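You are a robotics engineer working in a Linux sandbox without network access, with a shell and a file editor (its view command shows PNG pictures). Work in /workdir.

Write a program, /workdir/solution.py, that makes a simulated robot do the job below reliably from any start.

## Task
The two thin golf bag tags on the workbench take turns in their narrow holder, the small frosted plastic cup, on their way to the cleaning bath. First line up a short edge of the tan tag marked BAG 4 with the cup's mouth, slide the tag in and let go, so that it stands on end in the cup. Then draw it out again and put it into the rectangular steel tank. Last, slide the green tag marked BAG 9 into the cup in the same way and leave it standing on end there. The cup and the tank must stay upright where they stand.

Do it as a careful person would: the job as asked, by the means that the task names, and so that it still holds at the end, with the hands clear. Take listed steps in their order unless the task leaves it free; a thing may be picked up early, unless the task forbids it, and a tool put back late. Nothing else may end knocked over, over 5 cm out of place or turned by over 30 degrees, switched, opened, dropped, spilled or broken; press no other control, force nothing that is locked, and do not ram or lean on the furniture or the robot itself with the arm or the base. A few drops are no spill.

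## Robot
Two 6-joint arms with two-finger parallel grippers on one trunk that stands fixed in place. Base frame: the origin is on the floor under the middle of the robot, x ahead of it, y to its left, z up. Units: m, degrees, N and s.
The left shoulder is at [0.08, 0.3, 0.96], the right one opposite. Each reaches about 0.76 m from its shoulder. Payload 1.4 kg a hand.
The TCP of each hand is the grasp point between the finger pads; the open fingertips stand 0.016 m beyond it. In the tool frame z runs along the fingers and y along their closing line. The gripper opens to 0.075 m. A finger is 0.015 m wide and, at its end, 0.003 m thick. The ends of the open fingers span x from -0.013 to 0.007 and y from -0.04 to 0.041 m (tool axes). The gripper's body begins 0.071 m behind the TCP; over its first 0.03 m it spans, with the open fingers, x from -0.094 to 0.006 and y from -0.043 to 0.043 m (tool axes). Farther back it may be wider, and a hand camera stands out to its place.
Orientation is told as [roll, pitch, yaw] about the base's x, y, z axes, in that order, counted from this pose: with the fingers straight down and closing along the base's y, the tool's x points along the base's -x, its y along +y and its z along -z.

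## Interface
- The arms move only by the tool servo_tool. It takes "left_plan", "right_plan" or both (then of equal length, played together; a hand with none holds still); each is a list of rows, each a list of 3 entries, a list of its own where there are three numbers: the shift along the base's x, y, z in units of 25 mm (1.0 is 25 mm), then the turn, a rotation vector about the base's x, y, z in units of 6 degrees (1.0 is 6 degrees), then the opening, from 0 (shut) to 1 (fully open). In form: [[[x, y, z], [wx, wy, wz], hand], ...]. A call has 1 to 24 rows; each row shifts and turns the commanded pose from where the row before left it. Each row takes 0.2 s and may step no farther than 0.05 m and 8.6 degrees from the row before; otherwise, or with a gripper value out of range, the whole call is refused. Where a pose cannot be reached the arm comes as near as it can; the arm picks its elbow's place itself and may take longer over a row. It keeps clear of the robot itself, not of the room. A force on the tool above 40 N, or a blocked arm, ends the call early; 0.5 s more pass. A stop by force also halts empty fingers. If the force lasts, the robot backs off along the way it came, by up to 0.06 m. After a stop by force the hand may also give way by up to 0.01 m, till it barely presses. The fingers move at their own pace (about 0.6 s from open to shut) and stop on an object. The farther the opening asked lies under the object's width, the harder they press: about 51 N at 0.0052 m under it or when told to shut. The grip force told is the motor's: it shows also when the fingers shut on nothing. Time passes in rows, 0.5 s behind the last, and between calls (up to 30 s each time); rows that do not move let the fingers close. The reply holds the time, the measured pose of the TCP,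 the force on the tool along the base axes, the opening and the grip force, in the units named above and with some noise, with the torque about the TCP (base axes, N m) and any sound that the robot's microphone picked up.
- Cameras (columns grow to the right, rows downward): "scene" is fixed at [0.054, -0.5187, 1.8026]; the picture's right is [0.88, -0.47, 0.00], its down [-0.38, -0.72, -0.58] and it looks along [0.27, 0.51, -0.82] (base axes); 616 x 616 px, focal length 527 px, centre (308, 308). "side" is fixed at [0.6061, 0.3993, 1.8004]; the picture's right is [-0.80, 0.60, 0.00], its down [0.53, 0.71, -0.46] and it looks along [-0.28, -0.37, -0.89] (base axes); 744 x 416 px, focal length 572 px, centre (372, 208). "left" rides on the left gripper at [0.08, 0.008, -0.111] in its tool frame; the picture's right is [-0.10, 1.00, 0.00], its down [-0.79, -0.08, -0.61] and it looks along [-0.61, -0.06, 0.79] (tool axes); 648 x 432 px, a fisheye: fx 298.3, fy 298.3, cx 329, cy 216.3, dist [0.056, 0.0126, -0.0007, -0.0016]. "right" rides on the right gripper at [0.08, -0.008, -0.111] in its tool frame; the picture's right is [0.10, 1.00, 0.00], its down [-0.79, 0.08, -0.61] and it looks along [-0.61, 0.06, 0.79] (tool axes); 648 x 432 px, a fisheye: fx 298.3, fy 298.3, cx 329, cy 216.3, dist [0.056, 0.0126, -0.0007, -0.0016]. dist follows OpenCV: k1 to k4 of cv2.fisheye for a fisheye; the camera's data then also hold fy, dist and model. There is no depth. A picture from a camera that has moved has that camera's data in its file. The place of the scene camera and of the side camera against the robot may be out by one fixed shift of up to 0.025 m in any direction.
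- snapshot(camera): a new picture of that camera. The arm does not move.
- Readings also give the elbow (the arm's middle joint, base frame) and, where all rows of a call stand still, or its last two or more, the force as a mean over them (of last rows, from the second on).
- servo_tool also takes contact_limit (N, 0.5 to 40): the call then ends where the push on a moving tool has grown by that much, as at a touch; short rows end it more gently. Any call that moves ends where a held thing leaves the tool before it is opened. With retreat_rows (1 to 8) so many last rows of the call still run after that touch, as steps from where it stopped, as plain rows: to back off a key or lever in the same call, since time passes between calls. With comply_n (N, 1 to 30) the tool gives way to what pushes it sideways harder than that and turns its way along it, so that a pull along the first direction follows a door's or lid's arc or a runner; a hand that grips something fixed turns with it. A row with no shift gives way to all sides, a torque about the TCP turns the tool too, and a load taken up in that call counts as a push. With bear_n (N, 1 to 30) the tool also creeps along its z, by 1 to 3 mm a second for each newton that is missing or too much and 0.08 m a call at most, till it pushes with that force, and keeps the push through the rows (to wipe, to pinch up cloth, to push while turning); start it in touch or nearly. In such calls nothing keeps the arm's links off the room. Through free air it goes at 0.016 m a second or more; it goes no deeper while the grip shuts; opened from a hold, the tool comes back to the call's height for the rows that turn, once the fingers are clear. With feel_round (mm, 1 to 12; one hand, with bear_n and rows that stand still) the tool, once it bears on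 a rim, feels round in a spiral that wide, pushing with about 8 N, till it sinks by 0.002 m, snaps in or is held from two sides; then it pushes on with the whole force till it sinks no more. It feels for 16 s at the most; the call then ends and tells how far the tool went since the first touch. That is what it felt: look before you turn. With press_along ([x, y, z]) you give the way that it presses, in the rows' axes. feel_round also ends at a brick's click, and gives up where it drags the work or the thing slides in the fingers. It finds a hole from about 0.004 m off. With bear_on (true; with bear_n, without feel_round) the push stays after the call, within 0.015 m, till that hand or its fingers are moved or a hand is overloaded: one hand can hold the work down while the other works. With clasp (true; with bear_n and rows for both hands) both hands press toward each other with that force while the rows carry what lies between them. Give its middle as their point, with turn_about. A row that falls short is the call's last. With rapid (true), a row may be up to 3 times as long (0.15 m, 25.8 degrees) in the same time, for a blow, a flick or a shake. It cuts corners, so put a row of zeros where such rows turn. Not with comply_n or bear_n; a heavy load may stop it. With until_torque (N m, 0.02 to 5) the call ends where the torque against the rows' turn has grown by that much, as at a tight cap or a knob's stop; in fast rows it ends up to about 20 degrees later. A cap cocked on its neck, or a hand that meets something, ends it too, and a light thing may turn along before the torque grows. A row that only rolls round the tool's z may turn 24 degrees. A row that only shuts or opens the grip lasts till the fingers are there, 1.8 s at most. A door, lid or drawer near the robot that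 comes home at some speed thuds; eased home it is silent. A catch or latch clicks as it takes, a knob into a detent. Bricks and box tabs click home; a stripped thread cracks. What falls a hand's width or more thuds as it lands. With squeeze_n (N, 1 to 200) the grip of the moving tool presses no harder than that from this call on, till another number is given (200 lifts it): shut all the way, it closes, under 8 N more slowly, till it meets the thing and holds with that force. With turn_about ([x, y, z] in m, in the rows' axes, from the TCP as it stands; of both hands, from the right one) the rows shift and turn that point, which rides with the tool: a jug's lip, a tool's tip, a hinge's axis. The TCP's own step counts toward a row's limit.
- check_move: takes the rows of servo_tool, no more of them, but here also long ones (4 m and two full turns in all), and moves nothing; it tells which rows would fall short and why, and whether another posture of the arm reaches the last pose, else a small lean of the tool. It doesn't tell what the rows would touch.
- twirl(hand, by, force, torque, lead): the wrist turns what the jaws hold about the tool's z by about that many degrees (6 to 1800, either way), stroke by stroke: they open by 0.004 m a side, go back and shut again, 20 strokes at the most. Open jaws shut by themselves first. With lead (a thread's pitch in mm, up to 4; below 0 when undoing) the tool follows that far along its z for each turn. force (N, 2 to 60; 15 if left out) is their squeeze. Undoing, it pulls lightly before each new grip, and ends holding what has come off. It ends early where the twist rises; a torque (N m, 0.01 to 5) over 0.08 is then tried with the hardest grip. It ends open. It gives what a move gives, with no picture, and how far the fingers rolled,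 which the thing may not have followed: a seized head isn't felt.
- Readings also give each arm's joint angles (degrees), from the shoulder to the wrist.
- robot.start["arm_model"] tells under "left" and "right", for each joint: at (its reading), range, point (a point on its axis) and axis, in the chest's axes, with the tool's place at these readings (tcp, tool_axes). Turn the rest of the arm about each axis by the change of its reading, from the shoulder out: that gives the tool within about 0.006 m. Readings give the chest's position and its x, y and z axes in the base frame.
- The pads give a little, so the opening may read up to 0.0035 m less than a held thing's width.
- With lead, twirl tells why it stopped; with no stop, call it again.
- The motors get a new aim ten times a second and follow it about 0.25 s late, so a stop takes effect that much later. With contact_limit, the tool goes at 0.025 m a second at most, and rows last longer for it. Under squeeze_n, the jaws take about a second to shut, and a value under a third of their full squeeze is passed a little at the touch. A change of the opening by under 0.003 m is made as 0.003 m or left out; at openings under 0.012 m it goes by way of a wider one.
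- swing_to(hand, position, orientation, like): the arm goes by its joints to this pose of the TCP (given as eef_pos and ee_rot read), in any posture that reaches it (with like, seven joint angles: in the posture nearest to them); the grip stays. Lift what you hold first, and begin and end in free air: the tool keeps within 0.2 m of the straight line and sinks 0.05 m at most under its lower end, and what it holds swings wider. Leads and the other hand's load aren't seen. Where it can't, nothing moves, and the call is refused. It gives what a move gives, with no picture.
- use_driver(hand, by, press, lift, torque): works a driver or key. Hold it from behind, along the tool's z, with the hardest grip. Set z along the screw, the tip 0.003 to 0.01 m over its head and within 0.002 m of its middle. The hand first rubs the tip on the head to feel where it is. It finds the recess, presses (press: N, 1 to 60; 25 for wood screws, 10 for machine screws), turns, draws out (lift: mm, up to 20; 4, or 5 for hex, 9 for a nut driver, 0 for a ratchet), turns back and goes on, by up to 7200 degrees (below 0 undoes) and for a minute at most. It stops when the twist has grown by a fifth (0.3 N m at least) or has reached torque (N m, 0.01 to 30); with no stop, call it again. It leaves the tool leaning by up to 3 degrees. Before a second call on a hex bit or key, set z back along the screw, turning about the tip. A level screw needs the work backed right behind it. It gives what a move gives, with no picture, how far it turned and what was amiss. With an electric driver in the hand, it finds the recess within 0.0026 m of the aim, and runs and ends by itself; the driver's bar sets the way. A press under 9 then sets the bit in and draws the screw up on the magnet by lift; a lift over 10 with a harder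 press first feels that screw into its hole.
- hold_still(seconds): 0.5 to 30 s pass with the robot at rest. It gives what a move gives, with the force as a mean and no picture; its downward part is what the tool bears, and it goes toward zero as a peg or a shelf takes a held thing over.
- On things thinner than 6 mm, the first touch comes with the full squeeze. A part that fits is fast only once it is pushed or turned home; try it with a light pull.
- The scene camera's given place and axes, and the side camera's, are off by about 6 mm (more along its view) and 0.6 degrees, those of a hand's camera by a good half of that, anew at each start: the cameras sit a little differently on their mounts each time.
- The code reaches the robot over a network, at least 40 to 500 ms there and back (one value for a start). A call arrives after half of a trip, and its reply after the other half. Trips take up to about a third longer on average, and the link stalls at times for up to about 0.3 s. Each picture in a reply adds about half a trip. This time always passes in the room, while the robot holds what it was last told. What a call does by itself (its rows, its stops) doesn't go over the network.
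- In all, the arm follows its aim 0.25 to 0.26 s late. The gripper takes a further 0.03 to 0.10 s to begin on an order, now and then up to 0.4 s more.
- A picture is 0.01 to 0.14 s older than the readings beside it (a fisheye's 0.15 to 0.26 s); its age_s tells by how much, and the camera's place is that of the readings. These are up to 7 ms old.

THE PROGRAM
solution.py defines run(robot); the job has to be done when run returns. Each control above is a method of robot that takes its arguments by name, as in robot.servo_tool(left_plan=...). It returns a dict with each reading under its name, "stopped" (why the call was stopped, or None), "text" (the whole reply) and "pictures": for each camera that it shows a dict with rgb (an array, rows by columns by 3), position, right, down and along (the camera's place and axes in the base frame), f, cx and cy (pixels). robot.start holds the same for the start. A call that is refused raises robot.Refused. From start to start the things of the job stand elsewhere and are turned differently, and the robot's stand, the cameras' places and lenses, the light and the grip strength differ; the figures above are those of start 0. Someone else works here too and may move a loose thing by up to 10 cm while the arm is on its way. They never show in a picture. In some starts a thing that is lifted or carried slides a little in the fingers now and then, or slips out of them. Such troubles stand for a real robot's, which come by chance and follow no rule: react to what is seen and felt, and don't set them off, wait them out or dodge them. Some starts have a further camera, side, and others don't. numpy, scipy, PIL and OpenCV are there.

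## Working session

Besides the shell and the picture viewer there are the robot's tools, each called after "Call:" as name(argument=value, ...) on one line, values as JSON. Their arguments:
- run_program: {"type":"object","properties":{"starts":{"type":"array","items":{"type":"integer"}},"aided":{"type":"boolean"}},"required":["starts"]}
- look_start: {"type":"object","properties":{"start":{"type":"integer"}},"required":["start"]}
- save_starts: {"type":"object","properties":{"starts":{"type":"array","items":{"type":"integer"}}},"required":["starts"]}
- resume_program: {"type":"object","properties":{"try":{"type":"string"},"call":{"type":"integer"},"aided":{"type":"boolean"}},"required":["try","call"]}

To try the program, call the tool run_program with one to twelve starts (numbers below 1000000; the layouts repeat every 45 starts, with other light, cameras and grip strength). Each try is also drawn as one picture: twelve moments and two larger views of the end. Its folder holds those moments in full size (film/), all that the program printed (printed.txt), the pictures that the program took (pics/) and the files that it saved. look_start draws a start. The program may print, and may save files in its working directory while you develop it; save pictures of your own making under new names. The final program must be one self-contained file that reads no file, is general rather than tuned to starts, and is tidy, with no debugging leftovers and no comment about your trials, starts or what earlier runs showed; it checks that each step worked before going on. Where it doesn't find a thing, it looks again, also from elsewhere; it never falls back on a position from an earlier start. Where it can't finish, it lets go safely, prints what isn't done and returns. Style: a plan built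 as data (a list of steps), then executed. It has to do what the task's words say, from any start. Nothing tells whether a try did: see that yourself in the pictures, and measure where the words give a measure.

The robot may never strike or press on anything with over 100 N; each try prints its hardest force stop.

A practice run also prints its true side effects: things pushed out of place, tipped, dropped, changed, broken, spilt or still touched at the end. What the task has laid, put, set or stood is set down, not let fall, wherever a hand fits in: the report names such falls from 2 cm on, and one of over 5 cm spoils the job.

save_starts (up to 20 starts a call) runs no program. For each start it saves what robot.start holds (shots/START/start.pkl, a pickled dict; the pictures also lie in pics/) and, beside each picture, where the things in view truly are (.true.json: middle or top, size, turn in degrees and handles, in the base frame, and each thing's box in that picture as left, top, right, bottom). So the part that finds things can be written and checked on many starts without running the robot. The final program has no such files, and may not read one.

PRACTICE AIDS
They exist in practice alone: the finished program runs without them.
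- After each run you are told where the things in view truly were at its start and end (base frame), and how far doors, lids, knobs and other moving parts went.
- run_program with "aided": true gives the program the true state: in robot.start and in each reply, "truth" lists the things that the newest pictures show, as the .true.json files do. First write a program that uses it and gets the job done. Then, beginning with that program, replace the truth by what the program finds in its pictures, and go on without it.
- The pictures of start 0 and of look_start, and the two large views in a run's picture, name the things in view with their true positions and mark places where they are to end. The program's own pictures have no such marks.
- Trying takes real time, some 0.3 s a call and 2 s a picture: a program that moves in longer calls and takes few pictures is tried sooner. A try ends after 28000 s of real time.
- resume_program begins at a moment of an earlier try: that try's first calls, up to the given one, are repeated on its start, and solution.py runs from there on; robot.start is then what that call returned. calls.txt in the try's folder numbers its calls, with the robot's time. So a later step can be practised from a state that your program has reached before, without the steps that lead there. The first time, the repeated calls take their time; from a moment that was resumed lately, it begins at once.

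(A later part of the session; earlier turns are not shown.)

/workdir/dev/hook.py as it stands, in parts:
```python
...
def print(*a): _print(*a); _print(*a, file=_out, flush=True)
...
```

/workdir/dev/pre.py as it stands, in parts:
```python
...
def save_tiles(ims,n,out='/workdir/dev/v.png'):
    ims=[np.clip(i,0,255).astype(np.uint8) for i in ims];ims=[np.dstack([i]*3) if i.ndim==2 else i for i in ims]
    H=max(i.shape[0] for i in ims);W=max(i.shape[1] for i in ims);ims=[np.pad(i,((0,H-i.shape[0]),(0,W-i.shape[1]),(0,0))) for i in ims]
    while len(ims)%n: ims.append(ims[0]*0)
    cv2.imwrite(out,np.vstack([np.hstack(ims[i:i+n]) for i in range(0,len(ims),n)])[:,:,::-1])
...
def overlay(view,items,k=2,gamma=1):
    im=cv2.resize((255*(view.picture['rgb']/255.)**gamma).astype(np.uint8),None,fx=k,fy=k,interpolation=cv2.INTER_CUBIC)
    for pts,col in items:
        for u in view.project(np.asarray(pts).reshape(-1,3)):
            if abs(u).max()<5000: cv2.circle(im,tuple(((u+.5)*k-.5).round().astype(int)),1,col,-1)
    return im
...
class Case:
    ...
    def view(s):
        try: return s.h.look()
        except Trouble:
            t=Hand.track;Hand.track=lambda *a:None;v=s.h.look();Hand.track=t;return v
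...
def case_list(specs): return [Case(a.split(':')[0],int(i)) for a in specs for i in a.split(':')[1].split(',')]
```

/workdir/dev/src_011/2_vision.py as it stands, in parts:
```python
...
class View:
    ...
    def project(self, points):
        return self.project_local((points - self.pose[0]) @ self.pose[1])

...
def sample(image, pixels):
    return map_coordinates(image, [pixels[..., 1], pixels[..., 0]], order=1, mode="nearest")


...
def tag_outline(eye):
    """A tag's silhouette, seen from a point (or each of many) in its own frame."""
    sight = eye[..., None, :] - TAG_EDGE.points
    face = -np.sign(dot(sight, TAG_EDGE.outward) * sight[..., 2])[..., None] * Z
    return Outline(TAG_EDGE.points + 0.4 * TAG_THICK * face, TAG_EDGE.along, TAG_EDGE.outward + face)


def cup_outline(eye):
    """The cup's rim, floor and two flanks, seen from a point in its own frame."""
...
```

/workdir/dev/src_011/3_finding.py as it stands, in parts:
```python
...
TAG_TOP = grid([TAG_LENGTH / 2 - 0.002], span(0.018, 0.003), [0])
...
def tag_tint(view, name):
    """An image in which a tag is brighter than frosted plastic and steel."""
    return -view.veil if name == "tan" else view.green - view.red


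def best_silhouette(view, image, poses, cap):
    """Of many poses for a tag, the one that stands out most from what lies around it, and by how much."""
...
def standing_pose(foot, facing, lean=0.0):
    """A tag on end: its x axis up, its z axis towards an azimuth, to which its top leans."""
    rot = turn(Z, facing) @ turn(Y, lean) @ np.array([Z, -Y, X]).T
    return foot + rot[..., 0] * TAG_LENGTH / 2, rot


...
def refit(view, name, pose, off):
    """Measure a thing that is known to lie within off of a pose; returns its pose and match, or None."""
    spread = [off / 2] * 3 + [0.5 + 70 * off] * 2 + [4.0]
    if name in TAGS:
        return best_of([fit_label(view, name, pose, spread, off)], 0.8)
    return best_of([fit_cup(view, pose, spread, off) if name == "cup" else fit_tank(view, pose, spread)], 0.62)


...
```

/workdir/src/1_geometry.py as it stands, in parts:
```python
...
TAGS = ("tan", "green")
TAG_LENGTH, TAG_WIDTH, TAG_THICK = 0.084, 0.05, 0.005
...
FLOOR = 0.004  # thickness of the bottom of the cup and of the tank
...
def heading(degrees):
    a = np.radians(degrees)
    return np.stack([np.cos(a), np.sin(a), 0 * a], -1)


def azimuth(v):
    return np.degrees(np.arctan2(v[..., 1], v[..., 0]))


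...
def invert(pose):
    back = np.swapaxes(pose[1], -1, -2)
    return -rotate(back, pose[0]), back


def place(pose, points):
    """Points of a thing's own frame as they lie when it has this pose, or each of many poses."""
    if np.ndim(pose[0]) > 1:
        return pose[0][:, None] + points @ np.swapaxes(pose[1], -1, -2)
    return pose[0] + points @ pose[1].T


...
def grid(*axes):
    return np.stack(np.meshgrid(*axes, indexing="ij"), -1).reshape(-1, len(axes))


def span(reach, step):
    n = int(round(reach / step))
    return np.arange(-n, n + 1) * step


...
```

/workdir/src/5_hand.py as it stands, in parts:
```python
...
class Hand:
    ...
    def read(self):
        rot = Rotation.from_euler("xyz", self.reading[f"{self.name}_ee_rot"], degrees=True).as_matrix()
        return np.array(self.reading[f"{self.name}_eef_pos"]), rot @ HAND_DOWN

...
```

```bash
cd /workdir; cat dev/pre.py dev/pics.py dev/t30.py; cat runs/013_start10/trace.txt | cut -c1-220
```

```text
import pickle,time,json,glob,sys,os
for f in sorted(glob.glob('/workdir/src/*.py')): exec(compile(open(f).read(),f,'exec'))
np.set_printoptions(precision=3,suppress=True,linewidth=200)
def truth_of(s):
    st=pickle.load(open(f'/workdir/shots/{s}/start.pkl','rb'));T={'other':{}}
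    for f in sorted(glob.glob(f'/workdir/shots/{s}/pics/*.true.json')):
        th=json.load(open(f))['things']
        for t in th:
            if t['name']=='bag tag' and 'scene' in f:
                l,tp,r,b=t['box'];im=st['pictures']['scene']['rgb'][max(tp,0):b,max(l,0):r].astype(int)
                g=((im[...,1]>im[...,0]+15)).mean()
                T['green' if g>.05 else 'tan']=(np.array(t['centre']),t['yaw'])
            elif t['name']=='dosing cup': T["cup"]=(np.array(t["top"])-FLOOR*Z,0)
            elif t['name']=='ultrasonic pot': T['tank']=(np.array(t['top']),t['yaw'])
            elif 'centre' in t and t['name'] not in('bag tag','clear dosing cup','lift-out tank of the ultrasonic bath'): T['other'][t['name']+str(t['centre'][1])]=t
    return st,T
def save_tiles(ims,n,out='/workdir/dev/v.png'):
    ims=[np.clip(i,0,255).astype(np.uint8) for i in ims];ims=[np.dstack([i]*3) if i.ndim==2 else i for i in ims]
    H=max(i.shape[0] for i in ims);W=max(i.shape[1] for i in ims);ims=[np.pad(i,((0,H-i.shape[0]),(0,W-i.shape[1]),(0,0))) for i in ims]
    while len(ims)%n: ims.append(ims[0]*0)
    cv2.imwrite(out,np.vstack([np.hstack(ims[i:i+n]) for i in range(0,len(ims),n)])[:,:,::-1])
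def crop(img,c,r,k):
    M=np.array([[1/k,0,c[0]-r+.5/k-.5],[0,1/k,c[1]-r+.5/k-.5]])
    return cv2.warpAffine(np.ascontiguousarray(img),M,(int(2*r*k),int(2*r*k)),flags=cv2.INTER_CUBIC|cv2.WARP_INVERSE_MAP)
def overlay(view,items,k=2,gamma=1):
    im=cv2.resize((255*(view.picture['rgb']/255.)**gamma).astype(np.uint8),None,fx=k,fy=k,interpolation=cv2.INTER_CUBIC)
    for pts,col in items:
        for u in view.project(np.asarray(pts).reshape(-1,3)):
            if abs(u).max()<5000: cv2.circle(im,tuple(((u+.5)*k-.5).round().astype(int)),1,col,-1)
    return im
class Replay:
    """Serves a logged run to the classes, for looking at its pictures."""
    def __init__(s,run):
        s.log=pickle.load(open(run+'/log.pkl','rb'));s.start=s.log[0][2]
    def hand_view(s,i):
        cam=s.log[i][1]['camera'];h=Hand(s,None,cam)
        h.reading=[r for n,k,r in s.log[:i] if cam+'_eef_pos' in r][-1]
        s.snapshot=lambda camera:s.log[i][2]
        return h,h.look()
def cup_view(run,i):
    rp=Replay(run);h,v=rp.hand_view(i)
    ray=v.pose[1]@unit(np.array([0,-.38,1]));c=v.pose[0]+ray*(BENCH+.05-v.pose[0][2])/ray[2];c[2]=BENCH
    c=np.clip(c,h.pose[0]-.15,h.pose[0]+.15);c[2]=BENCH
    f=find(v,'cup',(c,(.14,.14)),(.015,4))
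    return h,v,f and h.level(f[0],v)
class Case:
    """A look of a run, with the program's state at that time."""
    _cache={}
    def __init__(s,run,i):
        if run not in s._cache:
            s._cache.clear();s._cache[run]=[pickle.load(open(f'/workdir/runs/{run}/{f}.pkl','rb')) for f in('log','states')]
        s.log,S=s._cache[run];st=S[i];s.__dict__.update(st);s.name=f'{run}:{i}'
        h=s.h=Hand.__new__(Hand);h.__dict__.update(name=st['hand'],reading=st['reading'],offsets=st['offsets'],sightings=[],mount=st['mount'],mount_match=1,tag=st['tag'],grip=st['grip'],robot=s,room=None)
        s.truth=s.log[i][2].get('truth');s.i=i
    def snapshot(s,camera): return s.log[s.i][2]
    def view(s):
        try: return s.h.look()
        except Trouble:
            t=Hand.track;Hand.track=lambda *a:None;v=s.h.look();Hand.track=t;return v
def cases(pattern,pred):
    for d in sorted(glob.glob('/workdir/runs/'+pattern)):
        if os.path.exists(d+'/states.pkl'):
            for i,st in pickle.load(open(d+'/states.pkl','rb')).items():
                if pred(st): yield Case(os.path.basename(d),i)
def case_list(specs): return [Case(a.split(':')[0],int(i)) for a in specs for i in a.split(':')[1].split(',')]
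"""pics.py ncols width run:call ... -> dev/v.png"""
import pickle,sys,glob,cv2,numpy as np
n,w=int(sys.argv[1]),int(sys.argv[2]);ims=[];logs={}
for a in sys.argv[3:]:
    run,calls=a.split(':');d=glob.glob(f'/workdir/runs/{run}')[0]
    L=logs.setdefault(d,None) or pickle.load(open(d+'/log.pkl','rb'));logs[d]=L
    for c in calls.split(','):
        cam=None
        if c[-1].isalpha(): c,cam=c.rstrip('abcdefghijklmnopqrstuvwxyz'),c.lstrip('0123456789')
        P=L[int(c)][2]['pictures'];im=P[cam or next(iter(P))]['rgb']
        im=cv2.resize(np.ascontiguousarray(im),(w,int(w*im.shape[0]/im.shape[1])),interpolation=cv2.INTER_CUBIC)
        cv2.putText(im,f'{run}:{c}',(3,14),0,.5,(255,255,0),1);ims.append(im)
H=max(i.shape[0] for i in ims);ims=[np.pad(i,((0,H-i.shape[0]),(0,0),(0,0))) for i in ims]
while len(ims)%n: ims.append(ims[0]*0)
cv2.imwrite('/workdir/dev/v.png',np.vstack([np.hstack(ims[i:i+n]) for i in range(0,len(ims),n)])[:,:,::-1])
exec(open('dev/pre.py').read())
ims=[]
for c in case_list(sys.argv[1:]):
    v=c.view();e=c.things['cup'];off=.035;p,sh=fit_cup(v,e,[off / 2] * 3 + [0.5 + 70 * off] * 2 + [4.0],off)
    print(c.name,sh,1000*(p[0]-e[0]),rotvec(p[1]@e[1].T),'eye',1000*(v.pose[0]-e[0]))
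    o=lambda q:place(q,cup_outline(place(invert(q),v.pose[0])).points)
    im=overlay(v,[(o(e),(255,0,0)),(o(p),(0,0,255))],k=3);x=int(np.clip(3*v.project(e[0]+.09*Z)[0]-400,0,1100))
    ims.append(im[:300,x:x+800])
save_tiles(ims,2)
[0]   survey {'tan': (507, -125), 'green': (488, -331), 'cup': (613, -17), 'tank': (463, 132)}
pick up the tan tag
[0]   choose pinch the tan tag 60 ['right', 0.064]
[2]   travel l [ 200.  520. 1130.] az 55 tilt 30 slack 8 miss [ 0.6 -2.6 -4. ]
[2]   choose look from close by 3 []
[3]   travel r [ 454.9 -136.8 1025.3] az 21 tilt 20 slack 15 miss [ 0.3 -1.1  3. ]
[5]   survey {'tan': (507, -125), 'green': (488, -331), 'cup': (613, -17), 'tank': (465, 132)}
[6]   find tan 1.0
[6]   learn tan [ 490.7 -120.1  882.3] yaw 86 lean [ 1. -1.] off [-0.   0.2  0.2  0.6 -0.2  0.6]
[6]   choose pinch the tan tag 33 ['right', 0.064]
[7]   travel r [ 487.5 -162.1  947.1] az -94 tilt -20 slack 17 miss [-0.9 -0.2  3.5]
[8]    fit_label 1.00
[8]   learn tan [ 490.2 -122.4  881.6] yaw -93 lean [ 0.2 -0.2] off [ 0.  -0.   0.4  0.8 -0.2  1.6]
[9]   move r [ 487.7 -164.4  914.4] miss [-0.3  0.7  0.4] [-0.1 -0.2  0. ] F [-1.1, 0.5, 2.2]
[10]    fit_label 1.00
[10]   learn tan [ 490.2 -122.2  881.5] yaw -93 lean [-0.2  0. ] off [ 0.  -0.1  0.4  0.9 -0.1  1.7]
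[11]   move r [ 487.8 -164.2  903.2] miss [-0.3 -0.4  0.4] [-0.  -0.2 -0. ] F [-0.1, -0.5, 1.7]
[12]    fit_label 1.00
[12]   learn tan [ 490.2 -122.4  881.8] yaw -93 lean [ 0.  -0.1] off [ 0.  -0.1  0.4  0.9 -0.1  1.7]
[13]   move r [ 487.8 -164.5  894. ] miss [0.5 0.2 2.6] [ 0.1  0.2 -0. ] F [0.6, 0.9, 3.4]
[14]   opening 0 0.0486
[16]    fit_label 1.00
[16]   grip [34.7 -0.1 28.5] [-0.1 -0.9 -0.3] w 0.0486
stand the tan tag in the cup
[16]   choose reach the cup 33 [65.0, 80.0]
[16]   choose look from close by 76 []
[18]   travel r [ 393.6  -33.3 1054.6] az 68 tilt 30 slack 20 miss [ 0.7 -0.5 -7.7]
[20]   survey {'green': (471, -325), 'cup': (597, -11), 'tank': (449, 128)}
[21]    fit_label 1.00
[21]   grip [34.7 -0.1 28.6] [-0.1 -0.8 -0.3] w 0.0486
[21]   find cup 0.68
[21]   learn cup [581.6 -18.9 882.6] yaw 0 lean [0.1 1.1] off [ 0.  -0.1  0.5  0.9 -0.   1.9]
[21]   choose reach the cup 22 [70.0, 80.0]
[21]   choose look at the cup's mouth 38 [0.06, 0.07]
[22]   travel r [ 490.4  -64.9 1075.2] az 70 tilt 69 slack 38 miss [ 2.4  1.5 -5.8]
[23]    fit_label 1.00
[23]   grip [34.6 -0.1 28.7] [-0.3 -0.4 -0.4] w 0.0486
[23]    fit_cup 0.97
[23]   learn cup [591.6 -13.3 879.7] yaw 1 lean [0. 1.] off [-0.  -0.   0.5  0.9  0.2  2.8]
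[23]   choose reach the cup 32 [70.0, 85.0]
[23]   choose look at the cup's mouth 13 [0.01, 0.01]
[24]   move r [ 573.7  -33.3 1068.2] miss [ 0.1 -0.8 -4.6] [-0.2  0.2  0.1] F [-6.0, -2.8, -2.1]
[26]   move r [ 573.7  -33.3 1060.2] miss [ 0.2 -0.5 -2.4] [-0.1  0.4 -0.1] F [3.7, 0.8, 0.2]
[27]    fit_label 1.00
[27]   grip [34.6 -0.1 28.7] [-0.1 -0.4 -0.3] w 0.0486
[27]    fit_cup 0.95
[27]   learn cup [591.9 -12.4 880.7] yaw 1 lean [-0.2  0.1] off [-0.   0.   0.4  0.9  0.3  2.8]
[28]   move r [ 574.   -32.4 1061.1] miss [-0.1 -0.5  0.5] [ 0.   0.1 -0. ] F [2.0, -0.2, 0.0]
[29]    fit_label 1.00
[29]   grip [34.6 -0.1 28.7] [ 0.  -0.4 -0.3] w 0.0486
[29]    fit_cup 0.97
[29]   learn cup [591.8 -12.7 880.7] yaw 1 lean [0. 0.] off [-0.   0.1  0.4  0.9  0.3  2.9]
[32]   move r [ 586.7  -26.6 1061.2] miss [ 0.4 -0.1 -0.3] [-0.1  0.2  0. ] F [2.2, 0.7, -0.9]
[33]   move r [ 586.7  -26.6 1047.2] miss [-0.2 -0.1  1.2] [ 0.1 -0.   0.1] F [6.9, 2.2, 2.3]
[34]   move r [ 586.7  -26.6 1015.2] miss [ 0.2 -0.2  0.5] [ 0.2 -0.1 -0.1] F [5.8, 2.2, 1.5]
[35]   move r [588.6 -27.2 994.6] miss [-0.8 -0.2 -2.2] [-0.2  0.2 -0.1] F [-6.9, -1.0, -1.9]
[36]   move r [590.5 -27.4 994.6] miss [-1.2  0.4 -1.3] [-0.3  0.2  0. ] F [-14.5, -1.4, -2.3]
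[37]   move r [590.5 -27.4 984.6] miss [-1.2 -0.4  0.3] [-0.1  0.2 -0.2] F [6.0, 1.2, -0.1]
[38]   opening 0.064 0.0637
[39]   choose look from close by 17 []
[40]   travel r [ 536.6  -61.7 1025.5] az 48 tilt 40 slack 13 miss [ 2.4 -0.8 -5.9]
[42]   survey {'green': (456, -331), 'cup': (581, -19), 'tank': (433, 130)}
[43]   find cup 0.77
[43]   learn cup [586.3 -16.9 882.7] yaw -1 lean [-0.2  0.5] off [-0.   0.1  0.5  0.7  0.3  2.8]
[43]   in cup tan (0.31, 'top', array([ 1.9, -1.6, 87.9]), 'facing', 88)
draw the tan tag out of the cup
[43]   choose reach into the cup 54 ['right', 60.0, 0.0, 0.0]
[43]   choose look from close by 7 []
[44]   travel r [ 469.5   -4.6 1024.9] az -2 tilt 50 slack 34 miss [-0.4  0.  -6.6]
[46]   survey {'green': (461, -331), 'cup': (586, -16), 'tank': (438, 132)}
[47]   find cup 0.62
[47]   learn cup [589.6 -10.5 878.5] yaw -2 lean [-0.1  0.9] off [-0.  -0.   0.6  0.6  0.1  2.6]
[47]   in cup tan (0.26, 'top', array([ 1.8, -1.7, 88. ]), 'facing', 84)
[47]   choose reach into the cup 55 ['right', 60.0, -5.0, 15.0]
[48]   travel r [ 586.8  -10.2 1017. ] az -5 tilt 60 slack 17 miss [-2.3 -0.3  3.8]
[49]    fit_cup 0.90
[49]   learn cup [592.1 -12.3 879.5] yaw -2 lean [0.3 0.7] off [-0.  -0.1  0.6  0.5  0.   2.5]
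[49]   in cup tan (0.46, 'top', array([ 1.4, -3.3, 87.9]), 'facing', 80)
[51]   move r [589.2 -13.9 994.9] miss [-0.1  0.3  1.2] [ 0.1 -0.   0.2] F [-0.2, 0.0, 0.5]
[52]    fit_cup 0.75
[52]   learn cup [596.1 -12.8 878.6] yaw -2 lean [0.8 0.4] off [-0.  -0.1  0.7  0.6 -0.   2.6]
[52]   in cup tan None
  trouble: the tan tag is not seen in the cup
[55]   survey {'green': (464, -323), 'cup': (589, -10), 'tank': (441, 138)}
[55]   choose look from close by 18 []
[56]   travel r [ 517.4  -25.9 1024.8] az 19 tilt 40 slack 16 miss [ 1.7  3.  -4.7]
[58]   survey {'green': (464, -323), 'cup': (589, -10), 'tank': (441, 138)}
[59]   find cup 0.7
[59]   learn cup [590.4 -14.3 881.1] yaw -0 lean [0.3 0.1] off [-0.  -0.1  0.7  0.5 -0.   2.6]
[59]   in cup tan (0.33, 'top', array([ 1.7, -3.2, 87.9]), 'facing', 84)
  stock tan cup at call 59
draw the tan tag out of the cup
[59]   choose reach into the cup 55 ['right', 60.0, -5.0, 15.0]
[59]   choose look from close by 10 []
[60]   travel r [ 445.9   -1.3 1035. ] az -2 tilt 50 slack 35 miss [-0.6  2.3 -5. ]
[62]   survey {'green': (465, -328), 'cup': (590, -14), 'tank': (443, 132)}
[63]   find cup 0.55
[63]   learn cup [584.  -11.2 880.5] yaw 2 lean [-0.5 -0. ] off [-0.  -0.2  0.9  0.5 -0.   2.6]
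[63]   in cup tan (0.25, 'top', array([ 1.7, -3.2, 88. ]), 'facing', 84)
[63]   choose reach into the cup 55 ['right', 60.0, -5.0, 10.0]
[64]   travel r [ 581.2  -11.  1018.9] az -5 tilt 60 slack 19 miss [-2.3  0.6  6.7]
[65]    fit_cup 0.81
[65]   learn cup [590.8 -12.5 879.9] yaw 2 lean [0.2 0.6] off [ 0.  -0.2  0.9  0.4 -0.1  2.5]
[65]   in cup tan (0.45, 'top', array([ 1.4, -3.3, 87.9]), 'facing', 80)
[66]   move r [587.8 -14.1 995.4] miss [ 0.3  0.4 -1.3] [-0.   0.   0.1] F [0.7, 1.3, 2.0]
[67]    fit_cup 0.72
[67]   learn cup [595.3 -12.9 878.7] yaw 2 lean [0.6 0.3] off [ 0.  -0.2  0.9  0.4 -0.1  2.6]
[67]   in cup tan None
  trouble: the tan tag is not seen in the cup
[70]   survey {'green': (459, -323), 'cup': (584, -11), 'tank': (428, 139)}
[70]   choose look from close by 18 []
[71]   travel r [ 511.9  -26.6 1024.8] az 19 tilt 40 slack 18 miss [ 2.   2.5 -4.7]
[73]   survey {'green': (458, -325), 'cup': (584, -11), 'tank': (435, 137)}
[74]   find cup 0.7
[74]   learn cup [590.1 -14.9 880.8] yaw 1 lean [0.2 0.2] off [-0.  -0.2  1.   0.4 -0.1  2.6]
[74]   in cup tan (0.33, 'top', array([ 1.7, -3.2, 87.9]), 'facing', 84)
  stock tan cup at call 74
draw the tan tag out of the cup
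[74]   choose reach into the cup 55 ['right', 60.0, -5.0, 10.0]
[74]   choose look from close by 10 []
[75]   travel r [ 445.7   -1.8 1034.8] az -2 tilt 50 slack 35 miss [ 0.6  1.5 -3.5]
[77]   survey {'green': (464, -329), 'cup': (590, -14), 'tank': (442, 131)}
[78]   find cup 0.54
[78]   learn cup [583.8 -12.3 881.1] yaw 0 lean [-0.1  0.2] off [ 0.  -0.3  1.1  0.3 -0.1  2.6]
[78]   in cup tan (0.25, 'top', array([ 1.7, -3.2, 87.9]), 'facing', 84)
[78]   choose reach into the cup 55 ['right', 60.0, -5.0, 10.0]
[79]   travel r [ 581.   -12.1 1019.6] az -5 tilt 60 slack 19 miss [-2.   1.4  5.1]
[80]    fit_cup 0.82
[80]   learn cup [590.9 -13.2 879.8] yaw 0 lean [0.  0.5] off [ 0.  -0.3  1.1  0.3 -0.2  2.6]
[80]   in cup tan (0.45, 'top', array([ 1.4, -3.3, 87.9]), 'facing', 80)
[83]   move r [587.9 -14.9 995.2] miss [-0.   0.4 -0.2] [ 0.   0.1 -0.1] F [2.2, 1.9, -0.9]
[84]    fit_cup 0.66
[84]   learn cup [594.3 -13.3 879.4] yaw 0 lean [0.6 0.2] off [ 0.  -0.4  1.2  0.3 -0.2  2.6]
[84]   in cup tan None
  trouble: the tan tag is not seen in the cup
[87]   survey {'green': (459, -324), 'cup': (583, -12), 'tank': (431, 131)}
[87]   choose look from close by 18 []
[88]   travel r [ 511.6  -27.8 1024.8] az 19 tilt 40 slack 18 miss [ 2.   4.4 -4.5]
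[90]   survey {'green': (458, -326), 'cup': (583, -12), 'tank': (435, 136)}
[91]   find cup 0.69
[91]   learn cup [585.8 -16.  882.7] yaw -2 lean [0.1 0.5] off [-0.  -0.4  1.2  0.2 -0.2  2.6]
[91]   in cup tan (0.33, 'top', array([ 1.7, -3.2, 87.9]), 'facing', 84)
  stock tan cup at call 91
draw the tan tag out of the cup
[91]   choose reach into the cup 55 ['right', 60.0, -5.0, 10.0]
[91]   choose look from close by 7 []
[92]   travel r [ 469.    -3.9 1024.9] az -2 tilt 50 slack 33 miss [ 0.8  1.3 -4.3]
[94]   survey {'green': (460, -330), 'cup': (585, -16), 'tank': (437, 133)}
[95]   find cup 0.56
[95]   learn cup [584.4 -11.9 880.5] yaw -0 lean [-0.4  0.1] off [-0.  -0.4  1.3  0.2 -0.2  2.6]
[95]   in cup tan (0.26, 'top', array([ 1.7, -3.2, 87.9]), 'facing', 84)
[95]   choose reach into the cup 55 ['right', 60.0, -5.0, 10.0]
[96]   travel r [ 581.6  -11.7 1019. ] az -5 tilt 60 slack 18 miss [-2.9  0.5  5. ]
[97]    fit_cup 0.86
[97]   learn cup [590.8 -13.9 879.8] yaw -0 lean [0.1 0.4] off [-0.  -0.4  1.3  0.2 -0.2  2.6]
[97]   in cup tan (0.45, 'top', array([ 1.7, -3.2, 87.9]), 'facing', 84)
< truncated lines 246-268 >
...': (437, 134)}
[117]   choose look from close by 0 []
[118]   travel r [ 244.1 -200.6 1038.7] az 26 tilt 20 slack 15 miss [0.4 2.4 1.3]
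[119]   find tan None
[119]   choose look from close by 1 []
[120]   travel r [ 245.3 -336.2 1038.7] az -14 tilt 20 slack 13 miss [ 2.4 -0.3  0.5]
[121]   find tan None
[121]   choose look from close by 0 []
[122]   travel r [ 371.8 -191.4 1038.7] az 18 tilt 20 slack 19 miss [-2.5  0.1  1.2]
[123]   find tan None
[123]   choose look from close by 0 []
[124]   travel r [ 373.6 -341.2 1038.7] az -9 tilt 20 slack 19 miss [ 3.4  0.8 -0.4]
[125]   find tan None
[125]   choose look from close by 0 []
[126]   travel r [ 258.3  -44.6 1038.7] az 51 tilt 20 slack 19 miss [-1.   0.7  0.4]
[127]   find tan None
[127]   choose look from close by 1 []
[128]   travel r [ 380.1  -33.6 1038.7] az 39 tilt 20 slack 13 miss [-1.7  1.8  1.8]
[129]   find tan None
[130]   travel r [ 200. -520. 1130.] az -55 tilt 30 slack 8 miss [ 0.7 -0.1  0.4]
[130]   choose look from close by 4 []
[131]   travel l [ 243.8  202.3 1047.5] az -26 tilt 20 slack 13 miss [ 1.3 -0.5  1.1]
[132]   find tan None
[132]   choose look from close by 0 []
[133]   travel l [ 371.2  193.1 1047.5] az -18 tilt 20 slack 17 miss [-6.1  1.9 -0.9]
[134]   find tan None
[134]   choose look from close by 4 []
[135]   travel l [ 243.9  337.3 1047.5] az 14 tilt 20 slack 11 miss [ 3.3 -0.3  1.3]
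[136]   find tan None
[136]   choose look from close by 0 []
[137]   travel l [ 372.2  342.5 1047.6] az 9 tilt 20 slack 17 miss [-5.7  2.3 -0.4]
[138]   find tan None
  trouble: the tan tag is nowhere to be seen
[140]   survey {'green': (459, -326), 'cup': (584, -12), 'tank': (437, 134)}
  stock tan bench at call 140
pick up the tan tag
[141]   travel l [ 200.  520. 1130.] az 55 tilt 30 slack 8 miss [ 0.1  3.  -2.6]
[143]   survey {'green': (459, -326), 'cup': (584, -11), 'tank': (436, 134)}
[143]   choose look from close by 4 []
[144]   travel l [ 243.8  337.3 1047.6] az 14 tilt 20 slack 11 miss [-1.6 -0.  -0.1]
[145]   find tan None
[145]   choose look from close by 0 []
[146]   travel l [ 372.2  342.5 1047.6] az 9 tilt 20 slack 17 miss [-4.1  2.  -0.5]
[147]   find tan None
[147]   choose look from close by 4 []
[148]   travel l [ 243.7  202.4 1047.6] az -26 tilt 20 slack 13 miss [ 4.  -0.5  1.3]
[149]   find tan None
[149]   choose look from close by 0 []
[150]   travel l [ 371.2  193.2 1047.6] az -18 tilt 20 slack 17 miss [-2.8  0.3 -2.3]
[151]   find tan None
[152]   travel l [ 200.  520. 1130.] az 55 tilt 30 slack 8 miss [ 0.5  2.2 -2.7]
[152]   choose look from close by 0 []
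[153]   travel r [ 258.3  -44.6 1038.7] az 51 tilt 20 slack 19 miss [-0.1  2.   1.7]
[154]   find tan None
[154]   choose look from close by 1 []
[155]   travel r [ 380.1  -33.6 1038.7] az 39 tilt 20 slack 13 miss [-1.1  1.8  2. ]
[156]   find tan None
[156]   choose look from close by 0 []
[157]   travel r [ 244.1 -200.6 1038.7] az 26 tilt 20 slack 15 miss [-0.2  2.4 -0.2]
[158]   find tan None
[158]   choose look from close by 0 []
[159]   travel r [ 371.8 -191.4 1038.7] az 18 tilt 20 slack 19 miss [-1.8  1.5  0. ]
[160]   find tan None
[160]   choose look from close by 1 []
[161]   travel r [ 245.3 -336.2 1038.7] az -14 tilt 20 slack 13 miss [3.2 0.6 1.5]
[162]   find tan None
[162]   choose look from close by 0 []
[163]   travel r [ 373.6 -341.2 1038.7] az -9 tilt 20 slack 19 miss [-2.6  1.7 -0.1]
[164]   find tan None
  trouble: the tan tag is nowhere to be seen
[166]   survey {'green': (459, -326), 'cup': (584, -11), 'tank': (438, 135)}
  stock tan bench at call 166
pick up the tan tag
[167]   travel r [ 200. -520. 1130.] az -55 tilt 30 slack 8 miss [ 1.2 -0.3 -3.8]
[169]   survey {'green': (459, -326), 'cup': (584, -11), 'tank': (437, 134)}
[169]   choose look from close by 1 []
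[170]   travel r [ 245.3 -336.2 1038.7] az -14 tilt 20 slack 13 miss [-0.6  1.4 -0. ]
[171]   find tan None
[171]   choose look from close by 0 []
[172]   travel r [ 373.6 -341.2 1038.7] az -9 tilt 20 slack 19 miss [-3.9  1.7  1.3]
[173]   find tan None
[173]   choose look from close by 0 []
[174]   travel r [ 244.1 -200.6 1038.7] az 26 tilt 20 slack 15 miss [1.9 3.3 1.3]
[175]   find tan None
[175]   choose look from close by 0 []
[176]   travel r [ 371.8 -191.4 1038.7] az 18 tilt 20 slack 19 miss [-3.5  1.1 -0.1]
[177]   find tan None
[177]   choose look from close by 0 []
[178]   travel r [ 258.3  -44.6 1038.7] az 51 tilt 20 slack 19 miss [ 1.9  3.3 -0.2]
[179]   find tan None
[179]   choose look from close by 1 []
[180]   travel r [ 380.1  -33.6 1038.7] az 39 tilt 20 slack 13 miss [0.2 1.4 0.7]
[181]   find tan None
[182]   travel r [ 200. -520. 1130.] az -55 tilt 30 slack 8 miss [ 2.3 -0.2 -0.3]
[182]   choose look from close by 4 []
[183]   travel l [ 243.7  202.4 1047.6] az -26 tilt 20 slack 13 miss [-0.4 -0.2  0.4]
[184]   find tan None
[184]   choose look from close by 0 []
[185]   travel l [ 371.2  193.2 1047.6] az -18 tilt 20 slack 17 miss [-5.1  0.9 -0.8]
[186]   find tan None
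[186]   choose look from close by 4 []
[187]   travel l [ 243.8  337.3 1047.6] az 14 tilt 20 slack 11 miss [3.7 0.9 0.5]
[188]   find tan None
[188]   choose look from close by 0 []
[189]   travel l [ 372.2  342.5 1047.6] az 9 tilt 20 slack 17 miss [-3.7  0.3 -1.9]
[190]   find tan None
  trouble: the tan tag is nowhere to be seen
[192]   survey {'green': (459, -326), 'cup': (584, -11), 'tank': (437, 134)}
  stock tan bench at call 192
pick up the tan tag
[193]   travel l [ 200.  520. 1130.] az 55 tilt 30 slack 8 miss [ 0.8  0.5 -0.8]
[195]   survey {'green': (459, -326), 'cup': (584, -11), 'tank': (437, 134)}
[195]   choose look from close by 4 []
[196]   travel l [ 243.8  337.3 1047.6] az 14 tilt 20 slack 11 miss [-0.4 -0.4  1.9]
[197]   find tan None
[197]   choose look from close by 0 []
[198]   travel l [ 372.2  342.5 1047.6] az 9 tilt 20 slack 17 miss [-4.5  0.9  0.2]
[199]   find tan None
[199]   choose look from close by 4 []
[200]   travel l [ 243.7  202.4 1047.6] az -26 tilt 20 slack 13 miss [2.1 0.5 1.4]
[201]   find tan None
[201]   choose look from close by 0 []
[202]   travel l [ 371.2  193.2 1047.6] az -18 tilt 20 slack 17 miss [-3.6  0.4  0.1]
[203]   find tan None
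[204]   travel l [ 200.  520. 1130.] az 55 tilt 30 slack 8 miss [ 1.1  1.3 -2.3]
[204]   choose look from close by 0 []
[205]   travel r [ 258.3  -44.6 1038.7] az 51 tilt 20 slack 19 miss [-1.6  1.6  3.4]
[206]   find tan None
[206]   choose look from close by 1 []
[207]   travel r [ 380.1  -33.6 1038.7] az 39 tilt 20 slack 13 miss [-1.3  0.8  3.2]
[208]   find tan None
[208]   choose look from close by 0 []
[209]   travel r [ 244.1 -200.6 1038.7] az 26 tilt 20 slack 15 miss [1.9 3.4 1.1]
[210]   find tan None
[210]   choose look from close by 0 []
[211]   travel r [ 371.8 -191.4 1038.7] az 18 tilt 20 slack 19 miss [-2.9  3.  -0.3]
[212]   find tan None
[212]   choose look from close by 1 []
[213]   travel r [ 245.3 -336.2 1038.7] az -14 tilt 20 slack 13 miss [1.1 1.6 2.3]
[214]   find tan None
[214]   choose look from close by 0 []
[215]   travel r [ 373.6 -341.2 1038.7] az -9 tilt 20 slack 19 miss [-3.3  0.6 -0.9]
[216]   find tan None
  trouble: the tan tag is nowhere to be seen
[218]   survey {'green': (459, -326), 'cup': (584, -11), 'tank': (437, 134)}
  stock tan bench at call 218
pick up the tan tag
[219]   travel r [ 200. -520. 1130.] az -55 tilt 30 slack 8 miss [ 1.1 -0.9 -3.7]
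[221]   survey {'green': (459, -326), 'cup': (584, -11), 'tank': (437, 134)}
[221]   choose look from close by 1 []
[222]   travel r [ 245.3 -336.2 1038.7] az -14 tilt 20 slack 13 miss [-0.3  0.9  0.8]
[223]   find tan None
[223]   choose look from close by 0 []
[224]   travel r [ 373.6 -341.2 1038.7] az -9 tilt 20 slack 19 miss [-3.  2. -3.]
[225]   find tan None
[225]   choose look from close by 0 []
[226]   travel r [ 244.1 -200.6 1038.7] az 26 tilt 20 slack 15 miss [1.8 3.3 0.9]
[227]   find tan None
[227]   choose look from close by 0 []
[228]   travel r [ 371.8 -191.4 1038.7] az 18 tilt 20 slack 19 miss [-2.2  0.1 -0.6]
[229]   find tan None
[229]   choose look from close by 0 []
[230]   travel r [ 258.3  -44.6 1038.7] az 51 tilt 20 slack 19 miss [2.  3.  0.1]
[231]   find tan None
[231]   choose look from close by 1 []
[232]   travel r [ 380.1  -33.6 1038.7] az 39 tilt 20 slack 13 miss [-2.   1.7  2.5]
[233]   find tan None
[234]   travel r [ 200. -520. 1130.] az -55 tilt 30 slack 8 miss [2.8 0.3 0.5]
[234]   choose look from close by 4 []
[235]   travel l [ 243.7  202.4 1047.6] az -26 tilt 20 slack 13 miss [ 0.9  0.7 -1.1]
[236]   find tan None
[236]   choose look from close by 0 []
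[237]   travel l [ 371.2  193.2 1047.6] az -18 tilt 20 slack 17 miss [-4.1  1.3 -2.6]
[238]   find tan None
[238]   choose look from close by 4 []
[239]   travel l [ 243.8  337.3 1047.6] az 14 tilt 20 slack 11 miss [4.8 1.9 1.3]
[240]   find tan None
[240]   choose look from close by 0 []
[241]   travel l [ 372.2  342.5 1047.6] az 9 tilt 20 slack 17 miss [-1.9  3.   2.7]
[242]   find tan None
  trouble: the tan tag is nowhere to be seen
[244]   survey {'green': (459, -326), 'cup': (584, -12), 'tank': (437, 134)}
  stock tan bench at call 244
pick up the tan tag
[245]   travel l [ 200.  520. 1130.] az 55 tilt 30 slack 8 miss [ 2.1  1.2 -3. ]
[247]   survey {'green': (459, -326), 'cup': (584, -11), 'tank': (437, 134)}
[247]   choose look from close by 4 []
[248]   travel l [ 243.8  337.3 1047.6] az 14 tilt 20 slack 11 miss [-0.   0.5  0.6]
[249]   find tan None
[249]   choose look from close by 0 []
[250]   travel l [ 372.2  342.5 1047.6] az 9 tilt 20 slack 17 miss [-2.4  1.5  0.4]
[251]   find tan None
[251]   choose look from close by 4 []
[252]   travel l [ 243.7  202.4 1047.6] az -26 tilt 20 slack 13 miss [ 4.4 -2.3  2.2]
[253]   find tan None
[253]   choose look from close by 0 []
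[254]   travel l [ 371.2  193.2 1047.6] az -18 tilt 20 slack 17 miss [-2.3 -1.   1.1]
[255]   find tan None
[256]   travel l [ 200.  520. 1130.] az 55 tilt 30 slack 8 miss [ 1.8  2.9 -2.6]
[256]   choose look from close by 0 []
[257]   travel r [ 258.3  -44.6 1038.7] az 51 tilt 20 slack 19 miss [-0.8  0.3  4.3]
[258]   find tan None
[258]   choose look from close by 1 []
[259]   travel r [ 380.1  -33.6 1038.7] az 39 tilt 20 slack 13 miss [-0.8  1.1  0.8]
[260]   find tan None
[260]   choose look from close by 0 []
[261]   travel r [ 244.1 -200.6 1038.7] az 26 tilt 20 slack 15 miss [ 0.1  2.5 -1.7]
[262]   find tan None
[262]   choose look from close by 0 []
[263]   travel r [ 371.8 -191.4 1038.7] az 18 tilt 20 slack 19 miss [-3.5  2.9 -0.9]
[264]   find tan None
[264]   choose look from close by 1 []
[265]   travel r [ 245.3 -336.2 1038.7] az -14 tilt 20 slack 13 miss [1.9 0.3 0.8]
[266]   find tan None
[266]   choose look from close by 0 []
[267]   travel r [ 373.6 -341.2 1038.7] az -9 tilt 20 slack 19 miss [-3.5  0.2 -0.3]
[268]   find tan None
  trouble: the tan tag is nowhere to be seen
[270]   survey {'green': (459, -326), 'cup': (584, -11), 'tank': (437, 134)}
  stock tan bench at call 270
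pick up the tan tag
[271]   travel r [ 200. -520. 1130.] az -55 tilt 30 slack 8 miss [ 1.7 -0.6 -4.5]
[273]   survey {'green': (459, -326), 'cup': (584, -11), 'tank': (437, 134)}
[273]   choose look from close by 1 []
[274]   travel r [ 245.3 -336.2 1038.7] az -14 tilt 20 slack 13 miss [-1.4  2.1 -1.2]
[275]   find tan None
[275]   choose look from close by 0 []
[276]   travel r [ 373.6 -341.2 1038.7] az -9 tilt 20 slack 19 miss [-2.6  0.9 -0.2]
[277]   find tan None
[277]   choose look from close by 0 []
[278]   travel r [ 244.1 -200.6 1038.7] az 26 tilt 20 slack 15 miss [ 0.8  4.7 -0.3]
[279]   find tan None
[279]   choose look from close by 0 []
[280]   travel r [ 371.8 -191.4 1038.7] az 18 tilt 20 slack 19 miss [-1.1 -0.  -0.1]
[281]   find tan None
[281]   choose look from close by 0 []
[282]   travel r [ 258.3  -44.6 1038.7] az 51 tilt 20 slack 19 miss [ 1.8  2.2 -1.9]
[283]   find tan None
[283]   choose look from close by 1 []
[284]   travel r [ 380.1  -33.6 1038.7] az 39 tilt 20 slack 13 miss [-1.1  1.4  1.6]
[285]   find tan None
[286]   travel r [ 200. -520. 1130.] az -55 tilt 30 slack 8 miss [ 2.  -1.  -0.5]
[286]   choose look from close by 4 []
[287]   travel l [ 243.7  202.4 1047.6] az -26 tilt 20 slack 13 miss [ 0.5 -0.3  0.1]
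[288]   find tan None
[288]   choose look from close by 0 []
[289]   travel l [ 371.2  193.2 1047.6] az -18 tilt 20 slack 17 miss [-3.1  0.7  0.6]
[290]   find tan None
[290]   choose look from close by 4 []
[291]   travel l [ 243.8  337.3 1047.6] az 14 tilt 20 slack 11 miss [ 2.5 -0.5  2.5]
[292]   find tan None
[292]   choose look from close by 0 []
[293]   travel l [ 372.2  342.5 1047.6] az 9 tilt 20 slack 17 miss [-1.4  0.4  1.5]
[294]   find tan None
  trouble: the tan tag is nowhere to be seen
[296]   survey {'green': (459, -326), 'cup': (584, -11), 'tank': (437, 134)}
  stock tan bench at call 296
pick up the tan tag
[297]   travel l [ 200.  520. 1130.] az 55 tilt 30 slack 8 miss [ 0.1  3.8 -2.3]
[299]   survey {'green': (459, -326), 'cup': (584, -11), 'tank': (437, 134)}
[299]   choose look from close by 4 []
[300]   travel l [ 243.8  337.3 1047.6] az 14 tilt 20 slack 11 miss [0.9 1.2 1.8]
[301]   find tan None
[301]   choose look from close by 0 []
[302]   travel l [ 372.2  342.5 1047.6] az 9 tilt 20 slack 17 miss [-1.   1.8  2. ]
[303]   find tan None
[303]   choose look from close by 4 []
[304]   travel l [ 243.7  202.4 1047.6] az -26 tilt 20 slack 13 miss [ 4.4 -2.   2.8]
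[305]   find tan None
[305]   choose look from close by 0 []
[306]   travel l [ 371.2  193.2 1047.6] az -18 tilt 20 slack 17 miss [-2.4 -0.7 -0.1]
[307]   find tan None
[308]   travel l [ 200.  520. 1130.] az 55 tilt 30 slack 8 miss [-0.2  2.2 -1.8]
[308]   choose look from close by 0 []
[309]   travel r [ 258.3  -44.6 1038.7] az 51 tilt 20 slack 19 miss [-0.7  0.4  0.8]
[310]   find tan None
[310]   choose look from close by 1 []
[311]   travel r [ 380.1  -33.6 1038.7] az 39 tilt 20 slack 13 miss [-0.9  1.8 -0.5]
[312]   find tan None
[312]   choose look from close by 0 []
[313]   travel r [ 244.1 -200.6 1038.7] az 26 tilt 20 slack 15 miss [-0.9  1.8 -1.9]
[314]   find tan None
[314]   choose look from close by 0 []
[315]   travel r [ 371.8 -191.4 1038.7] az 18 tilt 20 slack 19 miss [-2.8  0.2 -1.3]
[316]   find tan None
[316]   choose look from close by 1 []
[317]   travel r [ 245.3 -336.2 1038.7] az -14 tilt 20 slack 13 miss [ 4.   0.8 -0.1]
[318]   find tan None
[318]   choose look from close by 0 []
[319]   travel r [ 373.6 -341.2 1038.7] az -9 tilt 20 slack 19 miss [-2.6  0.9 -1.8]
[320]   find tan None
  trouble: the tan tag is nowhere to be seen
[321]   travel r [ 200. -520. 1130.] az -55 tilt 30 slack 8 miss [ 1.2  1.4 -4.9]
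Not done: pick up the tan tag; stand the tan tag in the cup; draw the tan tag out of the cup; put the tan tag into the tank; pick up the green tag; stand the green tag in the cup
calls 321 cpu 168
```

```bash
cd /workdir; grep -n "^\[10[0-9]\]\|stock\|trouble" runs/013_start10/trace.txt | sed -n 7,26p | cut -c1-150; cat > dev/t50.py <<'EOF'
exec(open('dev/pre.py').read())
ims=[]
for c in case_list(sys.argv[1:]):
    v=c.view();name=c.by[1][1] if c.by[1][1] in TAGS else 'tan'
    f=refit(v,'cup',c.things['cup'],.025)
    cup=f[0] if f else c.things['cup']
    facing, bottom, top, along = grid(np.arange(0, 180, 4.0), span(0.009, 0.003), span(0.015, 0.0015), span(0.002, 0.002)).T
    foot = cup[0] + FLOOR * Z + bottom[:, None] * heading(facing) + along[:, None] * heading(facing + 90)
    poses = standing_pose(foot, facing, np.degrees(np.arcsin((top - bottom) / TAG_LENGTH)))
    pose, score = best_silhouette(v, tag_tint(v, name), poses, 50)
    tp = v.project(place(pose, TAG_TOP))
    print(c.name,name,f and f[1],'score',score,[np.median(sample(image, tp)) for image in (v.red, v.green, v.blue)],azimuth(pose[1][:,2]))
    o=lambda q:place(q,cup_outline(place(invert(q),v.pose[0])).points)
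    im=overlay(v,[(o(cup),(0,0,255)),(place(pose,tag_outline(place(invert(pose),v.pose[0])).points),(255,0,0)),(place(pose,TAG_TOP),(0,255,0))],k=2)
    x=int(np.clip(2*v.project(cup[0]+.09*Z)[0]-250,0,790))
    ims.append(im[:650,x:x+500])
save_tiles(ims,4)
EOF
python3 dev/t50.py 013_start10:47,49,52,67
```

```text
157:[100]   move r [587.8 -15.4 995.3] miss [ 1.1  0.5 -2. ] [0.  0.  0.1] F [4.1, 2.8, -0.7]
158:[101]    fit_cup 0.68
159:[101]   learn cup [594.3 -12.8 879.5] yaw 0 lean [0.5 0.1] off [-0.  -0.5  1.4  0.1 -0.2  2.6]
160:[101]   in cup tan None
161:  trouble: the tan tag is not seen in the cup
162:[104]   survey {'tan': (276, -257), 'green': (459, -324), 'cup': (584, -11), 'tank': (436, 133)}
163:  stock tan bench at call 104
165:[104]   choose pinch the tan tag 54 ['right', 0.064]
166:[104]   choose look from close by 3 []
167:[105]   travel r [ 222.7 -259.  1025.3] az 11 tilt 20 slack 14 miss [2.5 2.9 3.6]
168:[107]   survey {'green': (459, -326), 'cup': (584, -11), 'tank': (437, 133)}
169:[108]   find tan None
170:[108]   choose look from close by 13 []
171:[109]   travel r [ 163.3 -270.7 1048. ] az 11 tilt 30 slack 6 miss [2.1 2.2 1.9]
174:  trouble: the tan tag is not where it was seen
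176:  stock tan bench at call 114
211:  trouble: the tan tag is nowhere to be seen
213:  stock tan bench at call 140
248:  trouble: the tan tag is nowhere to be seen
250:  stock tan bench at call 166
013_start10:47 tan 0.7295081967213115 score 0.2635496946481558 [np.float32(186.10028), np.float32(151.02211), np.float32(94.244446)] 84.0
013_start10:49 tan 0.9047619047619048 score 0.48057971856532955 [np.float32(191.06105), np.float32(151.6336), np.float32(88.916466)] 84.0
013_start10:52 tan 0.7524752475247525 score 0.20939230918884277 [np.float32(157.14601), np.float32(150.29631), np.float32(133.8847)] 84.0
013_start10:67 tan 0.7211538461538461 score 0.20847843914497188 [np.float32(179.21468), np.float32(171.93413), np.float32(154.22218)] 84.0
```

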